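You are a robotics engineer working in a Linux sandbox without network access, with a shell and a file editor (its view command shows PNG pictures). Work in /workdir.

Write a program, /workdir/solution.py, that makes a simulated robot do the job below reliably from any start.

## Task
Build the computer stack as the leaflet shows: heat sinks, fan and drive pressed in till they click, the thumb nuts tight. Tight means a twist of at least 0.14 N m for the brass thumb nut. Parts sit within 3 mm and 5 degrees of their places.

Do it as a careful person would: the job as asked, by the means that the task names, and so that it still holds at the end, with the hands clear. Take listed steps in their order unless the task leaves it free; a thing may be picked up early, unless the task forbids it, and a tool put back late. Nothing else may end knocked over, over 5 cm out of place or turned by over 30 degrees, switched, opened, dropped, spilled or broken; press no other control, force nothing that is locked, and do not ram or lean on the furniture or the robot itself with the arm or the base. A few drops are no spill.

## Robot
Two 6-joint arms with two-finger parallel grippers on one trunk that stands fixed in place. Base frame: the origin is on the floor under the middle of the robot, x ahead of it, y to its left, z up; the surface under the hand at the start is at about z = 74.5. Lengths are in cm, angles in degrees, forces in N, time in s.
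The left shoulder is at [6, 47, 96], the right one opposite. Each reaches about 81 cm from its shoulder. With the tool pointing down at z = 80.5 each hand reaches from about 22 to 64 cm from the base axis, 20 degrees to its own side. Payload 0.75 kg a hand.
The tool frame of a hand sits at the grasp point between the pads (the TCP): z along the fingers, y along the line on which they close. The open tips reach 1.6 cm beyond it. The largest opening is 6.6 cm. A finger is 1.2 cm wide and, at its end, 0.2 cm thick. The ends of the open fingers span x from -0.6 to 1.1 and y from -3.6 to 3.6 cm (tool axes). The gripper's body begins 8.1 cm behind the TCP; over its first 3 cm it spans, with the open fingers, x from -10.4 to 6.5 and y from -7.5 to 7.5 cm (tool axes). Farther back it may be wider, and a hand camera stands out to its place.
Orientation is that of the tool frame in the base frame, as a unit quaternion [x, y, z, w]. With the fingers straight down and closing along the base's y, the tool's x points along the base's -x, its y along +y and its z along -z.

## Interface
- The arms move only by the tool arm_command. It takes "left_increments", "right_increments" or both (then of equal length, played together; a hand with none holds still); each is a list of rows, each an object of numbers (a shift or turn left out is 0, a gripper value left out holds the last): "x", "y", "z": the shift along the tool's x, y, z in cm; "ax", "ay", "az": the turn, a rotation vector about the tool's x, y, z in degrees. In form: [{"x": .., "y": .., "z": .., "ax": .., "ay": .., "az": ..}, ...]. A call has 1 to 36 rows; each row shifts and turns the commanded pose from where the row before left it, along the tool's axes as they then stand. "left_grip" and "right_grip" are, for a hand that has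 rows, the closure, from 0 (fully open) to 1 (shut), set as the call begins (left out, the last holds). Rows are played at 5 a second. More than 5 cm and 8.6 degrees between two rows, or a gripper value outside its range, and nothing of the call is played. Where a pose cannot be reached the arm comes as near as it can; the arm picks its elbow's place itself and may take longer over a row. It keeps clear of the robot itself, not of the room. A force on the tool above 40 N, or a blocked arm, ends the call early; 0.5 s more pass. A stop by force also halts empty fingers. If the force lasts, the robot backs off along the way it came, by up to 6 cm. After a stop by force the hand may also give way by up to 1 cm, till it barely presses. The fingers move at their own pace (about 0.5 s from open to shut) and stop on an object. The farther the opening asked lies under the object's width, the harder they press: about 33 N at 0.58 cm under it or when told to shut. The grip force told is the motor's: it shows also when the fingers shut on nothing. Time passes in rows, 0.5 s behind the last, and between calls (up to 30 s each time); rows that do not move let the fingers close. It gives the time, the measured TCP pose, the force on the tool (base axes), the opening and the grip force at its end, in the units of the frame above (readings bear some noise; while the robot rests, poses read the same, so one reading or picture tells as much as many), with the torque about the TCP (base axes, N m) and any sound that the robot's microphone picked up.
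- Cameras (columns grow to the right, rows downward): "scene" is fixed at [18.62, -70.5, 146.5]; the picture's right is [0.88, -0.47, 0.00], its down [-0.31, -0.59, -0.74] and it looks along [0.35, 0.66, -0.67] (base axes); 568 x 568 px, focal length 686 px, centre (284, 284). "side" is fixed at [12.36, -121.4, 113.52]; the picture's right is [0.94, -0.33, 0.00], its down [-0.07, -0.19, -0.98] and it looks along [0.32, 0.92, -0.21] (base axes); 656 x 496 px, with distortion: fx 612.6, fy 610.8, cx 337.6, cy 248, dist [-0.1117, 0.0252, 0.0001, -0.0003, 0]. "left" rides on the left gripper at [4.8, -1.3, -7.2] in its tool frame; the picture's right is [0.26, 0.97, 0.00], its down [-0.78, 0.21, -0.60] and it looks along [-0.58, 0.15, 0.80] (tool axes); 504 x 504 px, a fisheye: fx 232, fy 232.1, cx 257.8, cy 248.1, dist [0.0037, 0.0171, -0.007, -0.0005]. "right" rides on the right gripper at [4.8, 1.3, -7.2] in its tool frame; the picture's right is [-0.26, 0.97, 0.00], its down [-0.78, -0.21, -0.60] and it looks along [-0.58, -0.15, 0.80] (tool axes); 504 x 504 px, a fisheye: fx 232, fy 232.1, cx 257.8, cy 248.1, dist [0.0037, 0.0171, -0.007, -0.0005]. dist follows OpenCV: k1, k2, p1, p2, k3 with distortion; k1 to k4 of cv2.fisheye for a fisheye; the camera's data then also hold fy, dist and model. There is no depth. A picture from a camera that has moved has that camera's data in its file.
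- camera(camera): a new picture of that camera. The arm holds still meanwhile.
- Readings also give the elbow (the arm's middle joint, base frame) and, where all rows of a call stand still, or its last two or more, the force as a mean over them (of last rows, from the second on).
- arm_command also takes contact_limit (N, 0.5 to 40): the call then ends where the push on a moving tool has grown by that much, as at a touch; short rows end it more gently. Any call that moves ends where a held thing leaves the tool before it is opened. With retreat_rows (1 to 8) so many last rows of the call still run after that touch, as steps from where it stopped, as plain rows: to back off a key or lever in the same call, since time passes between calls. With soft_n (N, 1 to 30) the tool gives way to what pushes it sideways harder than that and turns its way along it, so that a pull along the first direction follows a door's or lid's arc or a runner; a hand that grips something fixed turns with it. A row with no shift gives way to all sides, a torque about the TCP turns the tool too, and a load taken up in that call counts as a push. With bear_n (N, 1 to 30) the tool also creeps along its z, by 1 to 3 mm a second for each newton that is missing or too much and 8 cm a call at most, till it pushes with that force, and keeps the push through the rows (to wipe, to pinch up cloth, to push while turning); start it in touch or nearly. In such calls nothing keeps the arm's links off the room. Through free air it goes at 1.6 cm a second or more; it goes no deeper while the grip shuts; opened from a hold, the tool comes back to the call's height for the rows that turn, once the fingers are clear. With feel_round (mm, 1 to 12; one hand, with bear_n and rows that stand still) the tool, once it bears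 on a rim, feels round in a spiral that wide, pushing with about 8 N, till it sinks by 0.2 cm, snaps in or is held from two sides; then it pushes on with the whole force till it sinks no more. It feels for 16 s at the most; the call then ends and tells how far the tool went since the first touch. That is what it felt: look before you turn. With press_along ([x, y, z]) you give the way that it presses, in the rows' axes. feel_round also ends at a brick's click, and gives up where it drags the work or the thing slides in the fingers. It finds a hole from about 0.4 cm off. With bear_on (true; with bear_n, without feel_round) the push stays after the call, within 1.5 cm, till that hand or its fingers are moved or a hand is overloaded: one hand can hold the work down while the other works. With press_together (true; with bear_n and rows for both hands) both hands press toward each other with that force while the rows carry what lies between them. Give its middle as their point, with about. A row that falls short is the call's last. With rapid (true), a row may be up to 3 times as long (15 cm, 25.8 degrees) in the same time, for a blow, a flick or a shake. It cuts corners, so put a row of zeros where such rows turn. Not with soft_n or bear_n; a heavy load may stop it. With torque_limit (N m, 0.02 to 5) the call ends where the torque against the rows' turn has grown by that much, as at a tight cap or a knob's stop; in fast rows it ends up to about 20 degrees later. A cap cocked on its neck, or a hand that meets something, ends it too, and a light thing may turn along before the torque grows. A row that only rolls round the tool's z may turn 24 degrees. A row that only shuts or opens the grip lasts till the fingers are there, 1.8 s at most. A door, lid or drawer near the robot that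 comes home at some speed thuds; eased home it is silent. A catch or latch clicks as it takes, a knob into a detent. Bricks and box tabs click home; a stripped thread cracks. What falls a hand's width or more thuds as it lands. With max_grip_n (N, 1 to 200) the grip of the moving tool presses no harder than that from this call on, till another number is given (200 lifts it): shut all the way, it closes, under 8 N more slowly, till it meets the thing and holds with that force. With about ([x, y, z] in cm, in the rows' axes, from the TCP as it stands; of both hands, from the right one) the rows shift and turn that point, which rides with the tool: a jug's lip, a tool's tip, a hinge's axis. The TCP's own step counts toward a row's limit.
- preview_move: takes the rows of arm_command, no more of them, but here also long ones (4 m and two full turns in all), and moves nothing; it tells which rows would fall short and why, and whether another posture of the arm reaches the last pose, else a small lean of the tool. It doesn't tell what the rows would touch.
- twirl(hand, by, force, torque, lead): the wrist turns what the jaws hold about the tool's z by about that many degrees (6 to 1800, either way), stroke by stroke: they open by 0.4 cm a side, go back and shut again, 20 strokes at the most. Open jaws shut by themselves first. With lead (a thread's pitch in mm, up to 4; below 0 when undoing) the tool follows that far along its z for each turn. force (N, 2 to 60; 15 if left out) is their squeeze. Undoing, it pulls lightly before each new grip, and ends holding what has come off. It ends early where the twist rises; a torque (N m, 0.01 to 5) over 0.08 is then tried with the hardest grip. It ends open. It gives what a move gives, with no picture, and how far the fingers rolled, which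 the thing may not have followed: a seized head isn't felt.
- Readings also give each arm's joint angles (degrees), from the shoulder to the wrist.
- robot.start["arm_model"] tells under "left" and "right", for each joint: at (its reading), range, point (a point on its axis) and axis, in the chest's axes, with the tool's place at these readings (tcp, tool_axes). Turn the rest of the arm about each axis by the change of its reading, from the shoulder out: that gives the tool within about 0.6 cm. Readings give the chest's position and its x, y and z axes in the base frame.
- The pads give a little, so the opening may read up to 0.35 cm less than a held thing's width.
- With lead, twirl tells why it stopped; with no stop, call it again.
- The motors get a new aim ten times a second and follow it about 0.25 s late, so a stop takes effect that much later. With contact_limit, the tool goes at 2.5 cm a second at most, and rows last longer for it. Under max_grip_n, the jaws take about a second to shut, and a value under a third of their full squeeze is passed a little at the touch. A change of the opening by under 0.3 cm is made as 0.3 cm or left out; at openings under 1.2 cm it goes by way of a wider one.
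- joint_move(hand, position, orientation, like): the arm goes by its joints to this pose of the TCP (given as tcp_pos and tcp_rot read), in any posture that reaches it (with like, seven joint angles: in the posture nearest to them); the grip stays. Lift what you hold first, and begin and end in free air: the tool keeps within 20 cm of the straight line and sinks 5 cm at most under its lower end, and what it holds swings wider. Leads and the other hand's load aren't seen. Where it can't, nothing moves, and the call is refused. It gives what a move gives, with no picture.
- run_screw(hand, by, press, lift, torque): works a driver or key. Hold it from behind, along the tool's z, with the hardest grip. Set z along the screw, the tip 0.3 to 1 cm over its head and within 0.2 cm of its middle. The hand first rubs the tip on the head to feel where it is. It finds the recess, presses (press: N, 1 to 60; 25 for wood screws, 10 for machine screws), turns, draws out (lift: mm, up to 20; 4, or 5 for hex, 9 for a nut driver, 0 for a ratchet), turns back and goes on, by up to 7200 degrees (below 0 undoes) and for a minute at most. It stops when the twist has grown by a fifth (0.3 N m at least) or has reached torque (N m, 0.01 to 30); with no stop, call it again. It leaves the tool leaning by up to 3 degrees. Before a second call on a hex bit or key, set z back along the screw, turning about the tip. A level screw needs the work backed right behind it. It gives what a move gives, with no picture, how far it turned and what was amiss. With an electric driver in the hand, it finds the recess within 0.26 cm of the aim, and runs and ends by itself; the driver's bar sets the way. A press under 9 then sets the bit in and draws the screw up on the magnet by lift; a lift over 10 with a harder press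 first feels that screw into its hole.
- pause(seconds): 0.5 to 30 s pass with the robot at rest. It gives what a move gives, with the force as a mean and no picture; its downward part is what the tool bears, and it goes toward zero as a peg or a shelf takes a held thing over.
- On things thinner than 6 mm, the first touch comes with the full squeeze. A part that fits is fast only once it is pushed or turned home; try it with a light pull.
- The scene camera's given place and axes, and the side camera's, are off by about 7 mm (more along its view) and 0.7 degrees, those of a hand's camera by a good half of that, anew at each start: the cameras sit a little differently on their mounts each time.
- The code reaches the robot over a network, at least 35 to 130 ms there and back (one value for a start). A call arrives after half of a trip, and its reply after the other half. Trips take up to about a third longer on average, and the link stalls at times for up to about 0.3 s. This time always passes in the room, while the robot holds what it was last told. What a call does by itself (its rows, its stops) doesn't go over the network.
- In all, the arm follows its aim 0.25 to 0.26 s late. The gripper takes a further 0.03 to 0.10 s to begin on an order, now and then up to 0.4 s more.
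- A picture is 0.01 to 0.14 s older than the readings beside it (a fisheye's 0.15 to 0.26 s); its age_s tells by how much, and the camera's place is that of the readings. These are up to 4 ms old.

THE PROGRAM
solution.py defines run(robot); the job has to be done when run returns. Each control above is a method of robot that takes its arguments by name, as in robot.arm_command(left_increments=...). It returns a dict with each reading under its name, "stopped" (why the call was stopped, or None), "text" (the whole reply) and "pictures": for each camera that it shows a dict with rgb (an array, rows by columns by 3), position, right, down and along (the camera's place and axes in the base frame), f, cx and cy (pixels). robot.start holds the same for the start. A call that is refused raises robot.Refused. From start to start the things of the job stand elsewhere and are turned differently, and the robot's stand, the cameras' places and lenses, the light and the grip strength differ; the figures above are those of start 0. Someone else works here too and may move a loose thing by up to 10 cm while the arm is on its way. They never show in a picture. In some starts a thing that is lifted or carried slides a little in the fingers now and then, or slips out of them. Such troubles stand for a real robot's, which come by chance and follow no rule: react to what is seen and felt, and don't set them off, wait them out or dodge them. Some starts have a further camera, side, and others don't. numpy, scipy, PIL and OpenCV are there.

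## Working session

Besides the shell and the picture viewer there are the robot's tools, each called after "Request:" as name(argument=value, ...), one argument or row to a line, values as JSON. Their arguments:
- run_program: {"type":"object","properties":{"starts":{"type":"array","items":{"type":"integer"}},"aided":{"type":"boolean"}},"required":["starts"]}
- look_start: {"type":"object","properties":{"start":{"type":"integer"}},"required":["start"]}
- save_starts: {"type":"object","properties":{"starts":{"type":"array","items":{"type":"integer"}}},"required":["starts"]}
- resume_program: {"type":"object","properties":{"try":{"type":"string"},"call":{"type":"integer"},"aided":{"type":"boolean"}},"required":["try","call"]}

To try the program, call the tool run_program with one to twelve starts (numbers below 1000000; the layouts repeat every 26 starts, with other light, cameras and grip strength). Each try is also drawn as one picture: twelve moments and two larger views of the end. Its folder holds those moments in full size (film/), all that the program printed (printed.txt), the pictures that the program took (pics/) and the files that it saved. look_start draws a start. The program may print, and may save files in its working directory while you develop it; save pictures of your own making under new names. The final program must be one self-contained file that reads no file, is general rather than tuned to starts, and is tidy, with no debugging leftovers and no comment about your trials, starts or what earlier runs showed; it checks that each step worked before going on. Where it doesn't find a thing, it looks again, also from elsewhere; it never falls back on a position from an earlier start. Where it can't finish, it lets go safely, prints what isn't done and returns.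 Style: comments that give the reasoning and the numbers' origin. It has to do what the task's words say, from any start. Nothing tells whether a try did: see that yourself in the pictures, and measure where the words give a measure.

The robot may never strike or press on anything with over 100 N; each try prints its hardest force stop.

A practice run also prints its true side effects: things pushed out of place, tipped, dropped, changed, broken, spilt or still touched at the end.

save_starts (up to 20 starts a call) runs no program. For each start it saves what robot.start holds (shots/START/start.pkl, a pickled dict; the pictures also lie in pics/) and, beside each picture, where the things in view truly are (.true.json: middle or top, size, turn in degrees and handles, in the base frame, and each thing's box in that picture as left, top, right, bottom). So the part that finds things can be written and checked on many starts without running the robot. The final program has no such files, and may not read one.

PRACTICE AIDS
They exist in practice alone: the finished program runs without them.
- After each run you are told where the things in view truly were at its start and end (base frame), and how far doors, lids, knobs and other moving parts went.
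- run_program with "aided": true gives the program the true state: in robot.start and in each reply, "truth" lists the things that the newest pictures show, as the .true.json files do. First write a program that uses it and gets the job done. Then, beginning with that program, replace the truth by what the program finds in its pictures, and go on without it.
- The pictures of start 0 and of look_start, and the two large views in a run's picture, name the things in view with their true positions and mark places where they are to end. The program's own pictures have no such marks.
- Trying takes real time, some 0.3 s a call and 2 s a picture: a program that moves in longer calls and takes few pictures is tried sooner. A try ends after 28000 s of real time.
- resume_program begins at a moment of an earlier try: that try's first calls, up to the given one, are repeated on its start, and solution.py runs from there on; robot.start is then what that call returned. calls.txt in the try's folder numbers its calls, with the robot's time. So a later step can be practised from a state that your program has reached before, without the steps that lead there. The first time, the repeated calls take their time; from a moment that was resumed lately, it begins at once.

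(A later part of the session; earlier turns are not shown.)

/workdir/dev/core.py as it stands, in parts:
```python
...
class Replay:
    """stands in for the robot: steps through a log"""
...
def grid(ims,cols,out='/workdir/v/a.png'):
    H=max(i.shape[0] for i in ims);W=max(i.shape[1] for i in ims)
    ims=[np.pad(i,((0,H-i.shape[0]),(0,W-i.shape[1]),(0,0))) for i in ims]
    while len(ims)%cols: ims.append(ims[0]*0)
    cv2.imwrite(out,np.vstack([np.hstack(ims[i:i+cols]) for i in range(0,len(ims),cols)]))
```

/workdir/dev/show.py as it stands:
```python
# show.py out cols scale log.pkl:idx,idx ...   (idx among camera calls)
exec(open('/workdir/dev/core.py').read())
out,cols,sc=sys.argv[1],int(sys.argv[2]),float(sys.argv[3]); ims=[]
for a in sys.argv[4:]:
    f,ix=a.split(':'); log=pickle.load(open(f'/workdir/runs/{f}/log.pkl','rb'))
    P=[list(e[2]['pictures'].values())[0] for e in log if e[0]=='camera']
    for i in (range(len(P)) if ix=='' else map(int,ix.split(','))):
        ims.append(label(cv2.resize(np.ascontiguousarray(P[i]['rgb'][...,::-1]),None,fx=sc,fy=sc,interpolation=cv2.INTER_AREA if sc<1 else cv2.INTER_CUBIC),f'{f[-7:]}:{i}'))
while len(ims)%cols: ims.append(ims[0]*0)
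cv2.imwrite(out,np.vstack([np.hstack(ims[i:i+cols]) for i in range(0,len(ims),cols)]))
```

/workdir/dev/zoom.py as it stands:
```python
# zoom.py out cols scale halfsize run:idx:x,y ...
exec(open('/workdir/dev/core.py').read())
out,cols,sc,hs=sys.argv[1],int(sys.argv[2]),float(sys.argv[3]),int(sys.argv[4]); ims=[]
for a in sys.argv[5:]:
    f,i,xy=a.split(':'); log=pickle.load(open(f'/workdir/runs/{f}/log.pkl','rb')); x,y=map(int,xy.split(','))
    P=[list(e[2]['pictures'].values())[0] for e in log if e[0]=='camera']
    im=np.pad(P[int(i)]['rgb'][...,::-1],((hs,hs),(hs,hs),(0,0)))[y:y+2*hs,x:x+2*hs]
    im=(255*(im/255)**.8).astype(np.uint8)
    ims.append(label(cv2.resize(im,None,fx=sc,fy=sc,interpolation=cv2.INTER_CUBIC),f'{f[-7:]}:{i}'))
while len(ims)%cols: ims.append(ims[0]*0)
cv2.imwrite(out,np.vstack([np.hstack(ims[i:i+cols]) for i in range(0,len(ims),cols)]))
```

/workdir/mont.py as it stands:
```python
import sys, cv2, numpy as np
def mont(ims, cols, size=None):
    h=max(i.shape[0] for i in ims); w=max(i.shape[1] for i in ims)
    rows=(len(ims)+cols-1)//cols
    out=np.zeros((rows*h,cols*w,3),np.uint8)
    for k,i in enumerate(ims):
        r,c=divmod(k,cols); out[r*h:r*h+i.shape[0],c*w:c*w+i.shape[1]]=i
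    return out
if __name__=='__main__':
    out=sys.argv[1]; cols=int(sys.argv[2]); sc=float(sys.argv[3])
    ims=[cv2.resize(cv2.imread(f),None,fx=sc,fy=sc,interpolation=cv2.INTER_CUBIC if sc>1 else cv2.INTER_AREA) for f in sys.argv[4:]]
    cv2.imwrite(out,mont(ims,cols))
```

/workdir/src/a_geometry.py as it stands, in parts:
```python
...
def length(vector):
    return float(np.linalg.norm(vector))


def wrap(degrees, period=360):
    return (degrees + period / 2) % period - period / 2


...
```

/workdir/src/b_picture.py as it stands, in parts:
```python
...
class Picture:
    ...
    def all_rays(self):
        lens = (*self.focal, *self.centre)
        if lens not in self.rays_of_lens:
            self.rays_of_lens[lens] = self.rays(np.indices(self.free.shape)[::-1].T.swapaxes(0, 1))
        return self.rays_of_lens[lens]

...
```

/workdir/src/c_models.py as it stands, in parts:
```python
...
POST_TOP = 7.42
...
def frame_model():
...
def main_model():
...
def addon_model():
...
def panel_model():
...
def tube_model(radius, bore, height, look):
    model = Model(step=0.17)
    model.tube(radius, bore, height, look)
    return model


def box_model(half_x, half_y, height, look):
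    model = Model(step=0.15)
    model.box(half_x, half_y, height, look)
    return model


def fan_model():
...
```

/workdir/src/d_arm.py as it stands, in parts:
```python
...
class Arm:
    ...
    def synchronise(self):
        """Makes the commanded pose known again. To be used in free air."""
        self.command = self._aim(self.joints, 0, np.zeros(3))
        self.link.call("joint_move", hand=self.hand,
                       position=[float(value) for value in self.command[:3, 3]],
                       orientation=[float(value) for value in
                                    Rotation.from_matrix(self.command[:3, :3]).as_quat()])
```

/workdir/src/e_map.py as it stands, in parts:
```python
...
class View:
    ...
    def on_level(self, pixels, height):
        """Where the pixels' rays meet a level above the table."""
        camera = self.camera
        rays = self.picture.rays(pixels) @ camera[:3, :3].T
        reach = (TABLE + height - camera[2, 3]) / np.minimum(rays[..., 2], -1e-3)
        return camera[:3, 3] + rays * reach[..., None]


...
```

View /workdir/v/a.png

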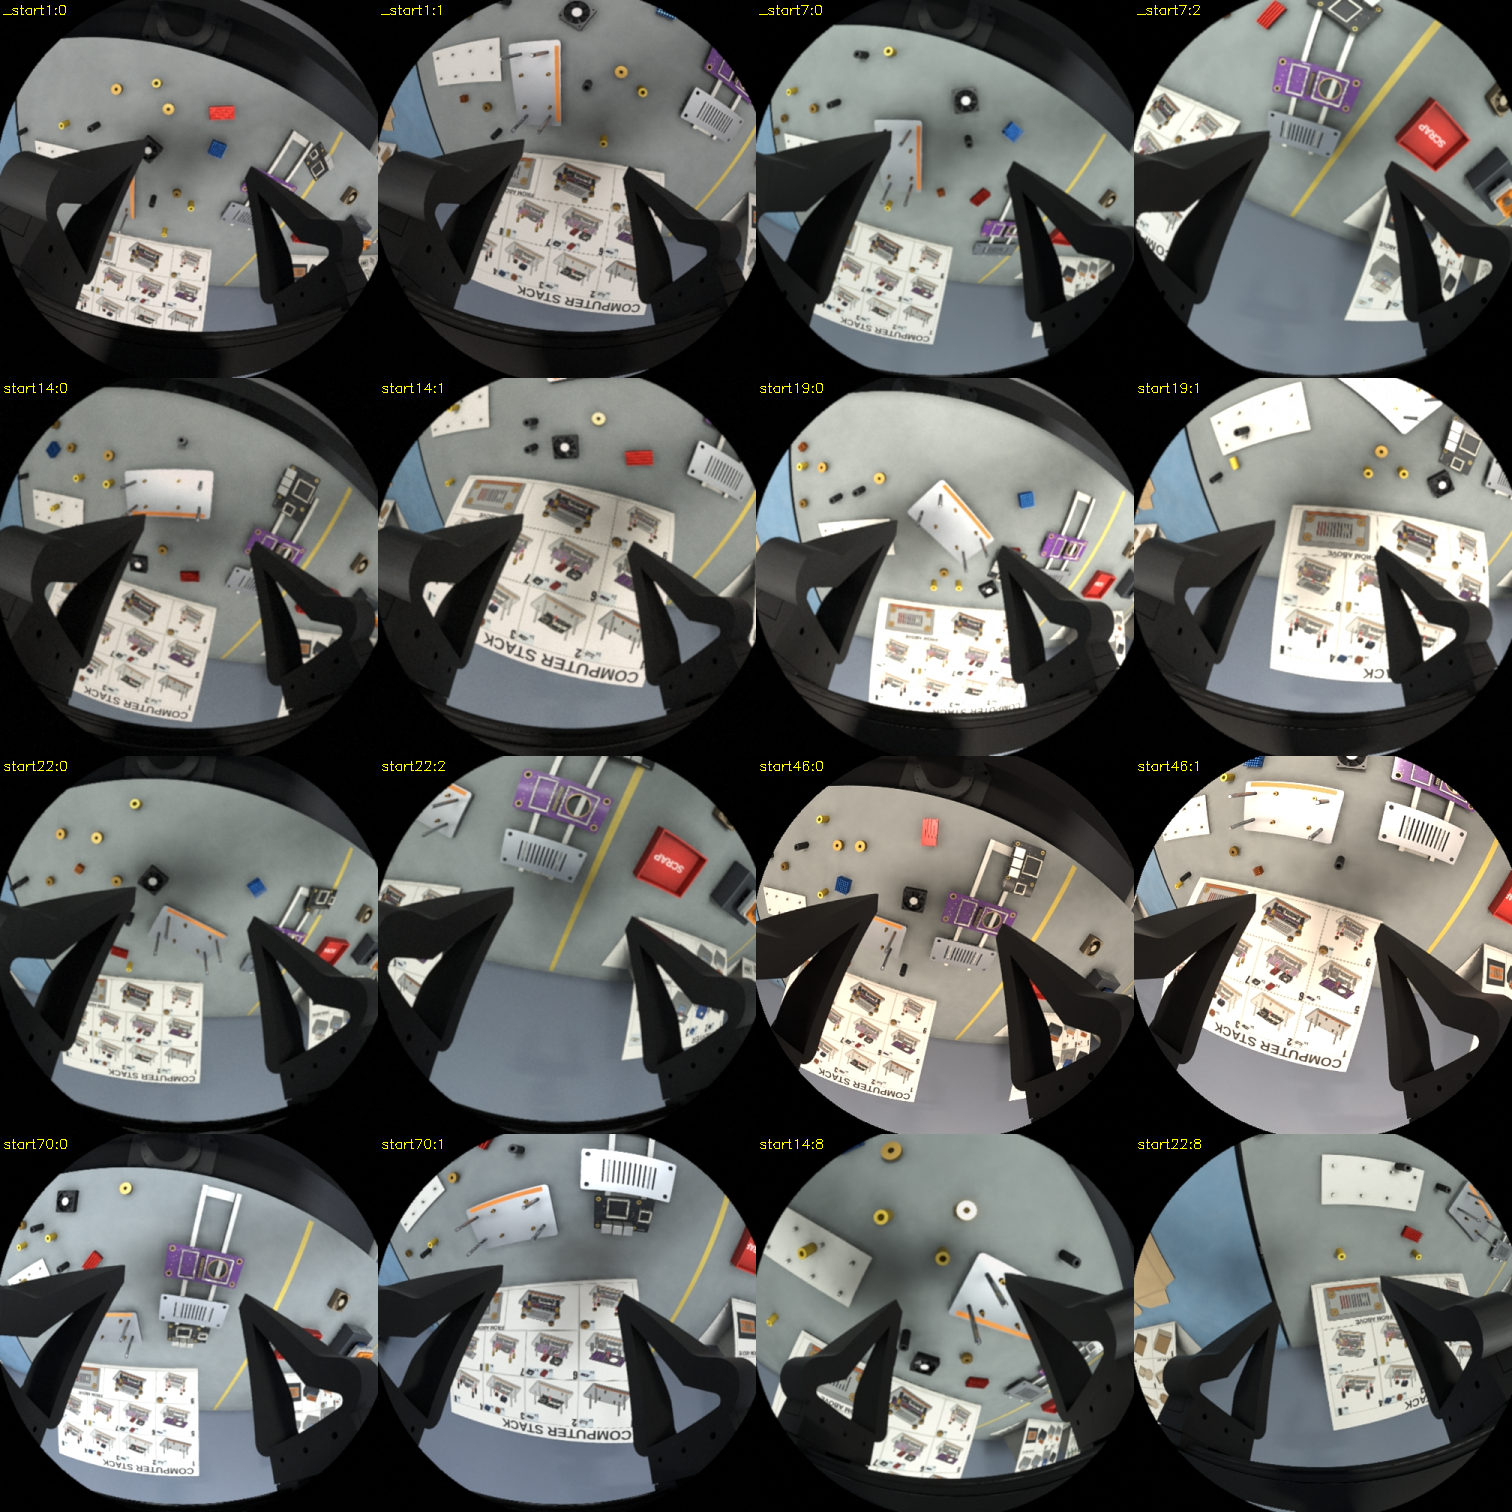

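```bash
cd /workdir
cat >> src/c_models.py <<'EOF'


class Kind:
    """A sort of thing: its model, its size, how many there are and how it repeats.

    period is the turn in degrees after which it looks the same (0 if round).
    colour names its class of pixels, and hues the range its blob's hue lies in.
    """

    def __init__(self, name, model, size, count, period, colour=None, hues=(-180, 180)):
        self.name, self.model, self.size = name, model, np.array(size, float)
        self.count, self.period, self.colour, self.hues = count, period, colour, hues

    def hull(self):
        """Points whose convex hull is the thing's bulk."""
        if self.period:
            rim = np.array([(-1, -1), (1, -1), (1, 1), (-1, 1)])
        else:
            rim = np.c_[np.cos(np.arange(12) * np.pi / 6), np.sin(np.arange(12) * np.pi / 6)]
        return np.vstack([np.c_[rim * self.size[:2] / 2, np.full(len(rim), z)]
                          for z in (0, self.size[2])])


FRAME = Kind("frame", frame_model(), (15, 8.4, POST_TOP), 1, 360)
MAIN = Kind("main board", main_model(), (8.8, 5.8, 1.7), 1, 360)
ADDON = Kind("add-on board", addon_model(), (12.8, 5.9, 1.0), 1, 360)
PANEL = Kind("top panel", panel_model(), (12.8, 5.9, 0.3), 1, 180)
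FAN = Kind("fan", fan_model(), (4, 4, 1.2), 1, 90, "dark")
DRIVE = Kind("drive", box_model(1.1, 2.1, 1.2, RED), (2.2, 4.2, 1.2), 1, 180, "red")
LARGE_SINK = Kind("large heat sink", box_model(1.3, 1.3, 1.6, BLUE), (2.6, 2.6, 1.6), 1, 90,
                  "blue")
SMALL_SINK = Kind("small heat sink", box_model(0.7, 0.7, 1.4, WARM), (1.4, 1.4, 1.4), 1, 90,
                  "warm", (10, 31))
LONG_SPACER = Kind("long spacer", tube_model(0.7, 0.32, 3.0, DARK), (1.4, 1.4, 3.0), 4, 0, "dark")
SHORT_SPACER = Kind("short spacer", tube_model(0.7, 0.32, 2.2, YELLOW), (1.4, 1.4, 2.2), 4, 0,
                    "warm", (42, 70))
NUT = Kind("thumb nut", tube_model(0.9, 0.25, 1.0, WARM), (1.8, 1.8, 1.0), 4, 0, "warm", (30, 50))
BOARDS = (MAIN, ADDON, PANEL)
SPACERS = (LONG_SPACER, SHORT_SPACER)
SMALL_PARTS = (FAN, DRIVE, LARGE_SINK, SMALL_SINK, LONG_SPACER, SHORT_SPACER, NUT)
EOF
cat > dev/t2.py <<'EOF'
exec(open('/workdir/dev/core.py').read())
def classes(v):
    p=v.picture; cam=v.camera
    rays=p.all_rays()[::4,::4]@cam[:3,:3].T
    pts=cam[:3,3]+rays*((TABLE-cam[2,3])/np.minimum(rays[...,2],-1e-3))[...,None]
    on=(p.free[::4,::4]>0)&(pts[...,0]>25)&(pts[...,0]<56)&(pts[...,1]>-25)&(pts[...,1]<60)
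    tab=np.median(p.smooth[::4,::4][on],0)
    rgb=p.smooth/tab.astype(np.float32)
    H,S,V=cv2.split(cv2.cvtColor(rgb,cv2.COLOR_RGB2HSV)); H=wrap(H)
    small=np.where(p.free,V,1)[::4,::4]
    bg=cv2.resize(cv2.medianBlur((np.clip(small,0,1.1)*200).astype(np.uint8),25),V.shape[::-1])/200
    col=(S>.27)&(S*V>.12)
    m=dict(warm=col&(H>12)&(H<72),red=col&(H>-18)&(H<=12),blue=col&(H>-170)&(H<-125),purple=col&(H>-110)&(H<-35),dark=(V<.62*bg)&~col)
    return m,H,tab,rgb
ims=[];stat={}
for run in sys.argv[1:]:
    r=Replay(run)
    for i in (2,3,-1):
        v=r.views[i]; m,H,tab,rgb=classes(v); print(run,i,tab)
        im=(np.clip(rgb,0,2)[...,::-1]*110).astype(np.uint8)
        for k,c in dict(warm=(0,200,255),red=(0,0,255),blue=(255,100,0),purple=(255,0,255),dark=(0,255,0)).items(): im[m[k]&(v.picture.free>0)]=c
        im[v.picture.free==0]//=3
        ims.append(im[:330])
        n,L,st,ce=cv2.connectedComponentsWithStats((m['warm']&(v.picture.free>0)).astype(np.uint8))
        for j in range(1,n):
            P=v.on_level(ce[j],.8)
            if 40<st[j,4]<900 and P[0]<62:
                t=min(r.truth,key=lambda t:length(np.array(t['centre'])[:2]-P[:2])); d=length(np.array(t['centre'])[:2]-P[:2])
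                stat.setdefault(t['name'] if d<2 else 'other',[]).append(int(np.median(H[L==j])))
for k in stat: print(k,sorted(stat[k]))
grid(ims,3)
EOF
python dev/t2.py 012_start0 012_start1 012_start14 012_start46 012_start19
```

```text
012_start0 2 [160.76 172.35 172.8 ]
012_start0 3 [134.29 143.99 144.69]
012_start0 -1 [154.14 161.06 159.52]
012_start1 2 [141.21 143.35 139.46]
012_start1 3 [128.32 130.78 127.87]
012_start1 -1 [133.04 140.77 137.51]
012_start14 2 [133.1  135.86 129.06]
012_start14 3 [142.24 145.67 139.1 ]
012_start14 -1 [155.6  166.3  162.23]
012_start46 2 [162.44 153.73 139.1 ]
012_start46 3 [189.12 180.5  164.67]
012_start46 -1 [146.66 142.28 130.45]
012_start19 2 [184.2  186.96 177.48]
012_start19 3 [171.36 174.6  165.72]
012_start19 -1 [127.68 150.56 155.34]
other [19, 21, 21, 21, 22, 22, 22, 24, 25, 25, 25, 26, 26, 27, 28, 30, 30, 31, 31, 32, 32, 32, 32, 33, 33, 35, 35, 35, 35, 35, 36, 36, 36, 36, 36, 36, 36, 36, 37, 37, 37, 37, 37, 37, 37, 37, 37, 37, 38, 38, 38, 39, 39, 40, 41, 41, 43, 44, 44, 44, 44, 44, 44, 45, 45, 45, 45, 46, 46, 46, 46, 47, 54]
short spacer [38, 41, 42, 42, 43, 43, 43, 43, 44, 44, 44, 44, 44, 44, 44, 44, 44, 45, 45, 45, 45, 46, 46, 46]
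add-on board [38]
small heat sink [19, 20, 20, 21]
stack frame [35]
```

View /workdir/v/a.png

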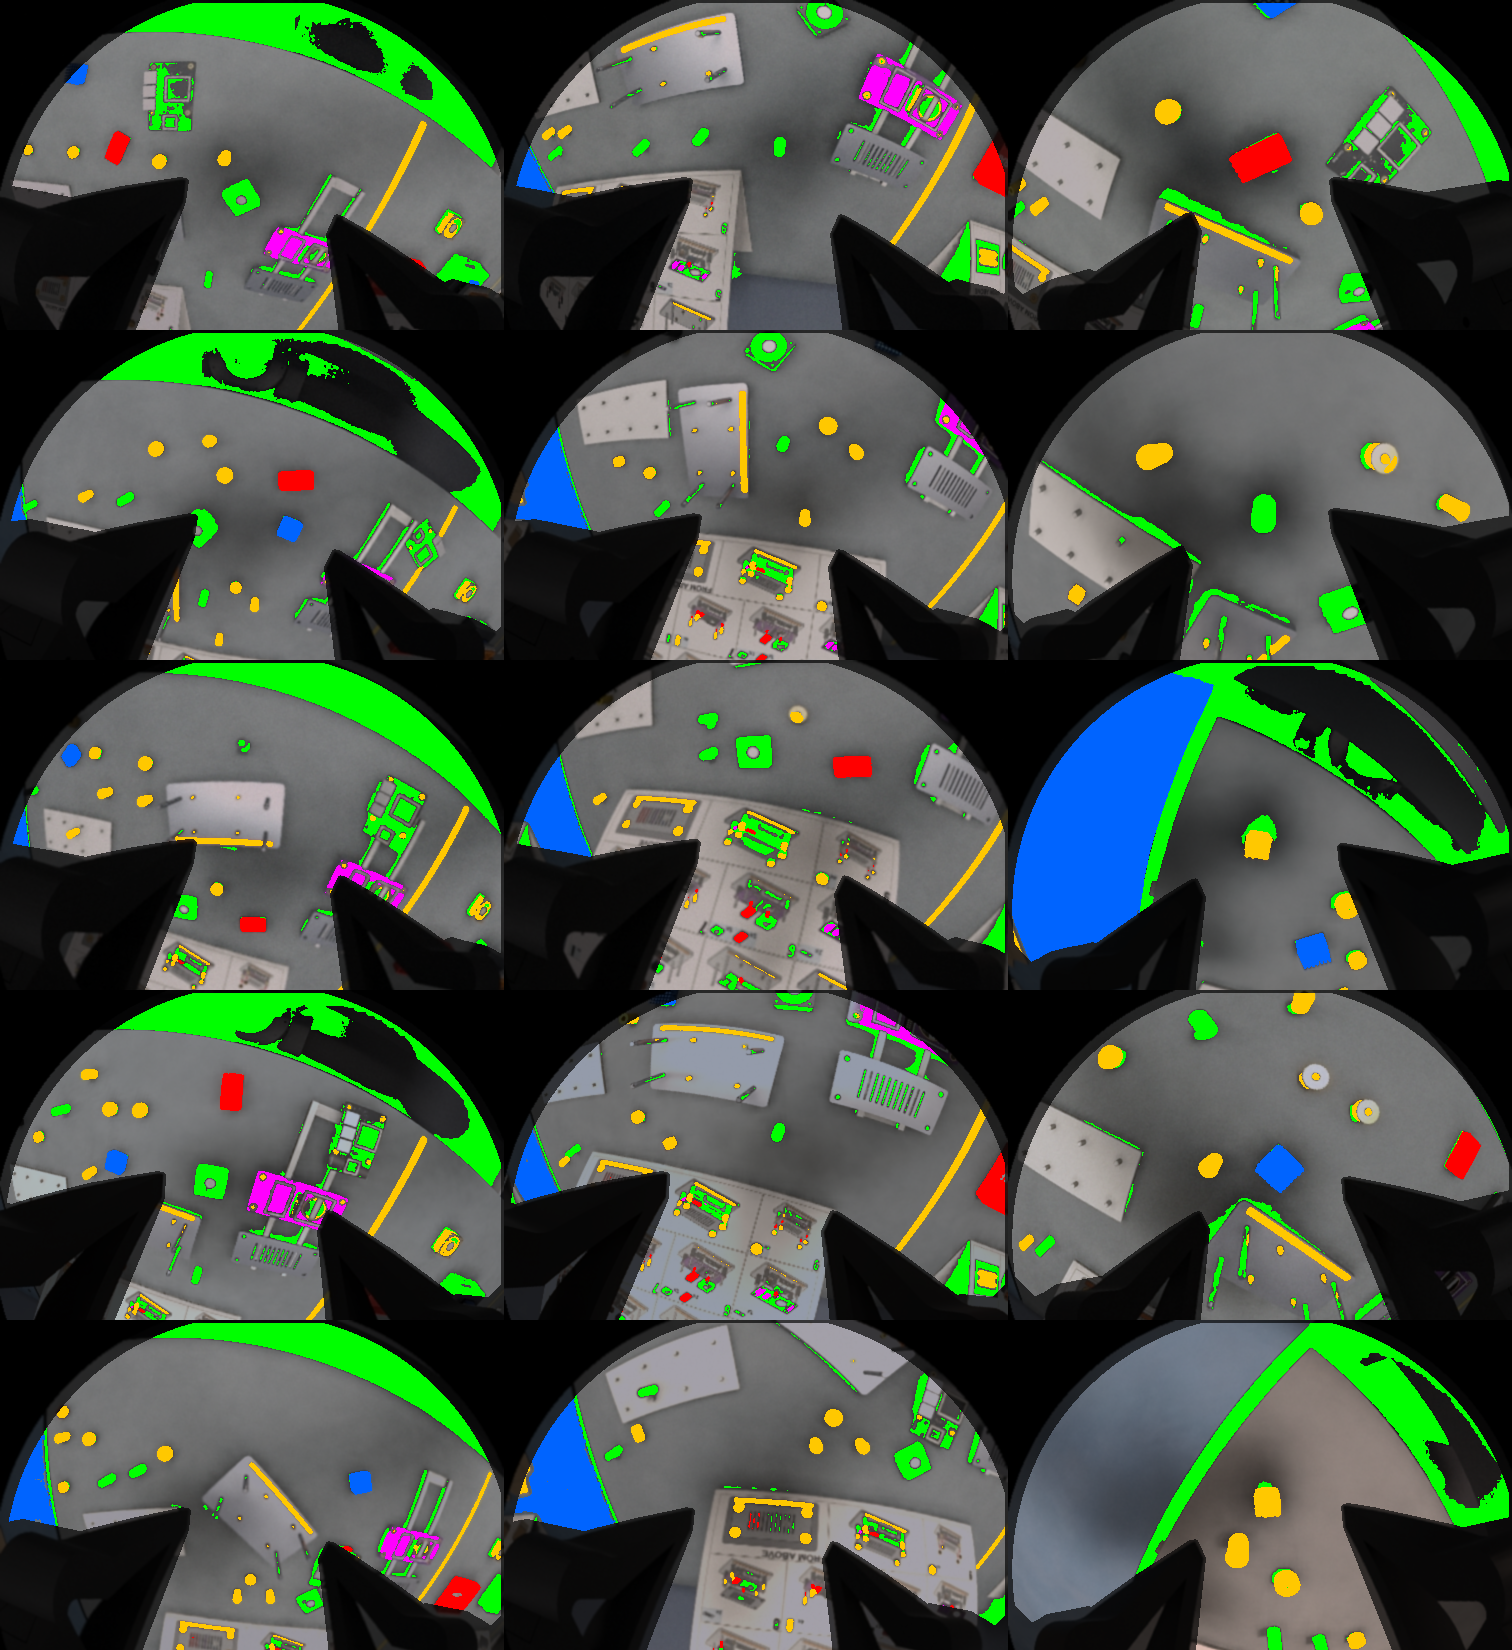

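```bash
cd /workdir; ls; ls runs | tail -20; wc -l src/*.py dev/*.py
```

```text
__pycache__
crop.py
dev
mont.py
pics
runs
shots
solution.py
src
start0
v
003_start0
004_start9
005_start15
006_start10
007_start10
008_start10
009_start10
009_start15
009_start23
010_start10
011_start10
012_start0
012_start1
012_start14
012_start19
012_start22
012_start46
012_start7
012_start70
   89 src/a_geometry.py
  364 src/b_picture.py
  174 src/c_models.py
  191 src/d_arm.py
  107 src/e_map.py
   17 dev/an1.py
   15 dev/an10.py
   31 dev/an11.py
   14 dev/an12.py
   27 dev/an9.py
   33 dev/an9b.py
   53 dev/core.py
   29 dev/geo.py
   47 dev/geo_boards.py
   53 dev/geo_finger.py
   24 dev/geo_frame.py
   47 dev/pnp0.py
   11 dev/rec.py
    9 dev/rect.py
   10 dev/show.py
   25 dev/t1.py
   31 dev/t2.py
   87 dev/xlib.py
   11 dev/zoom.py
 1499 total
```

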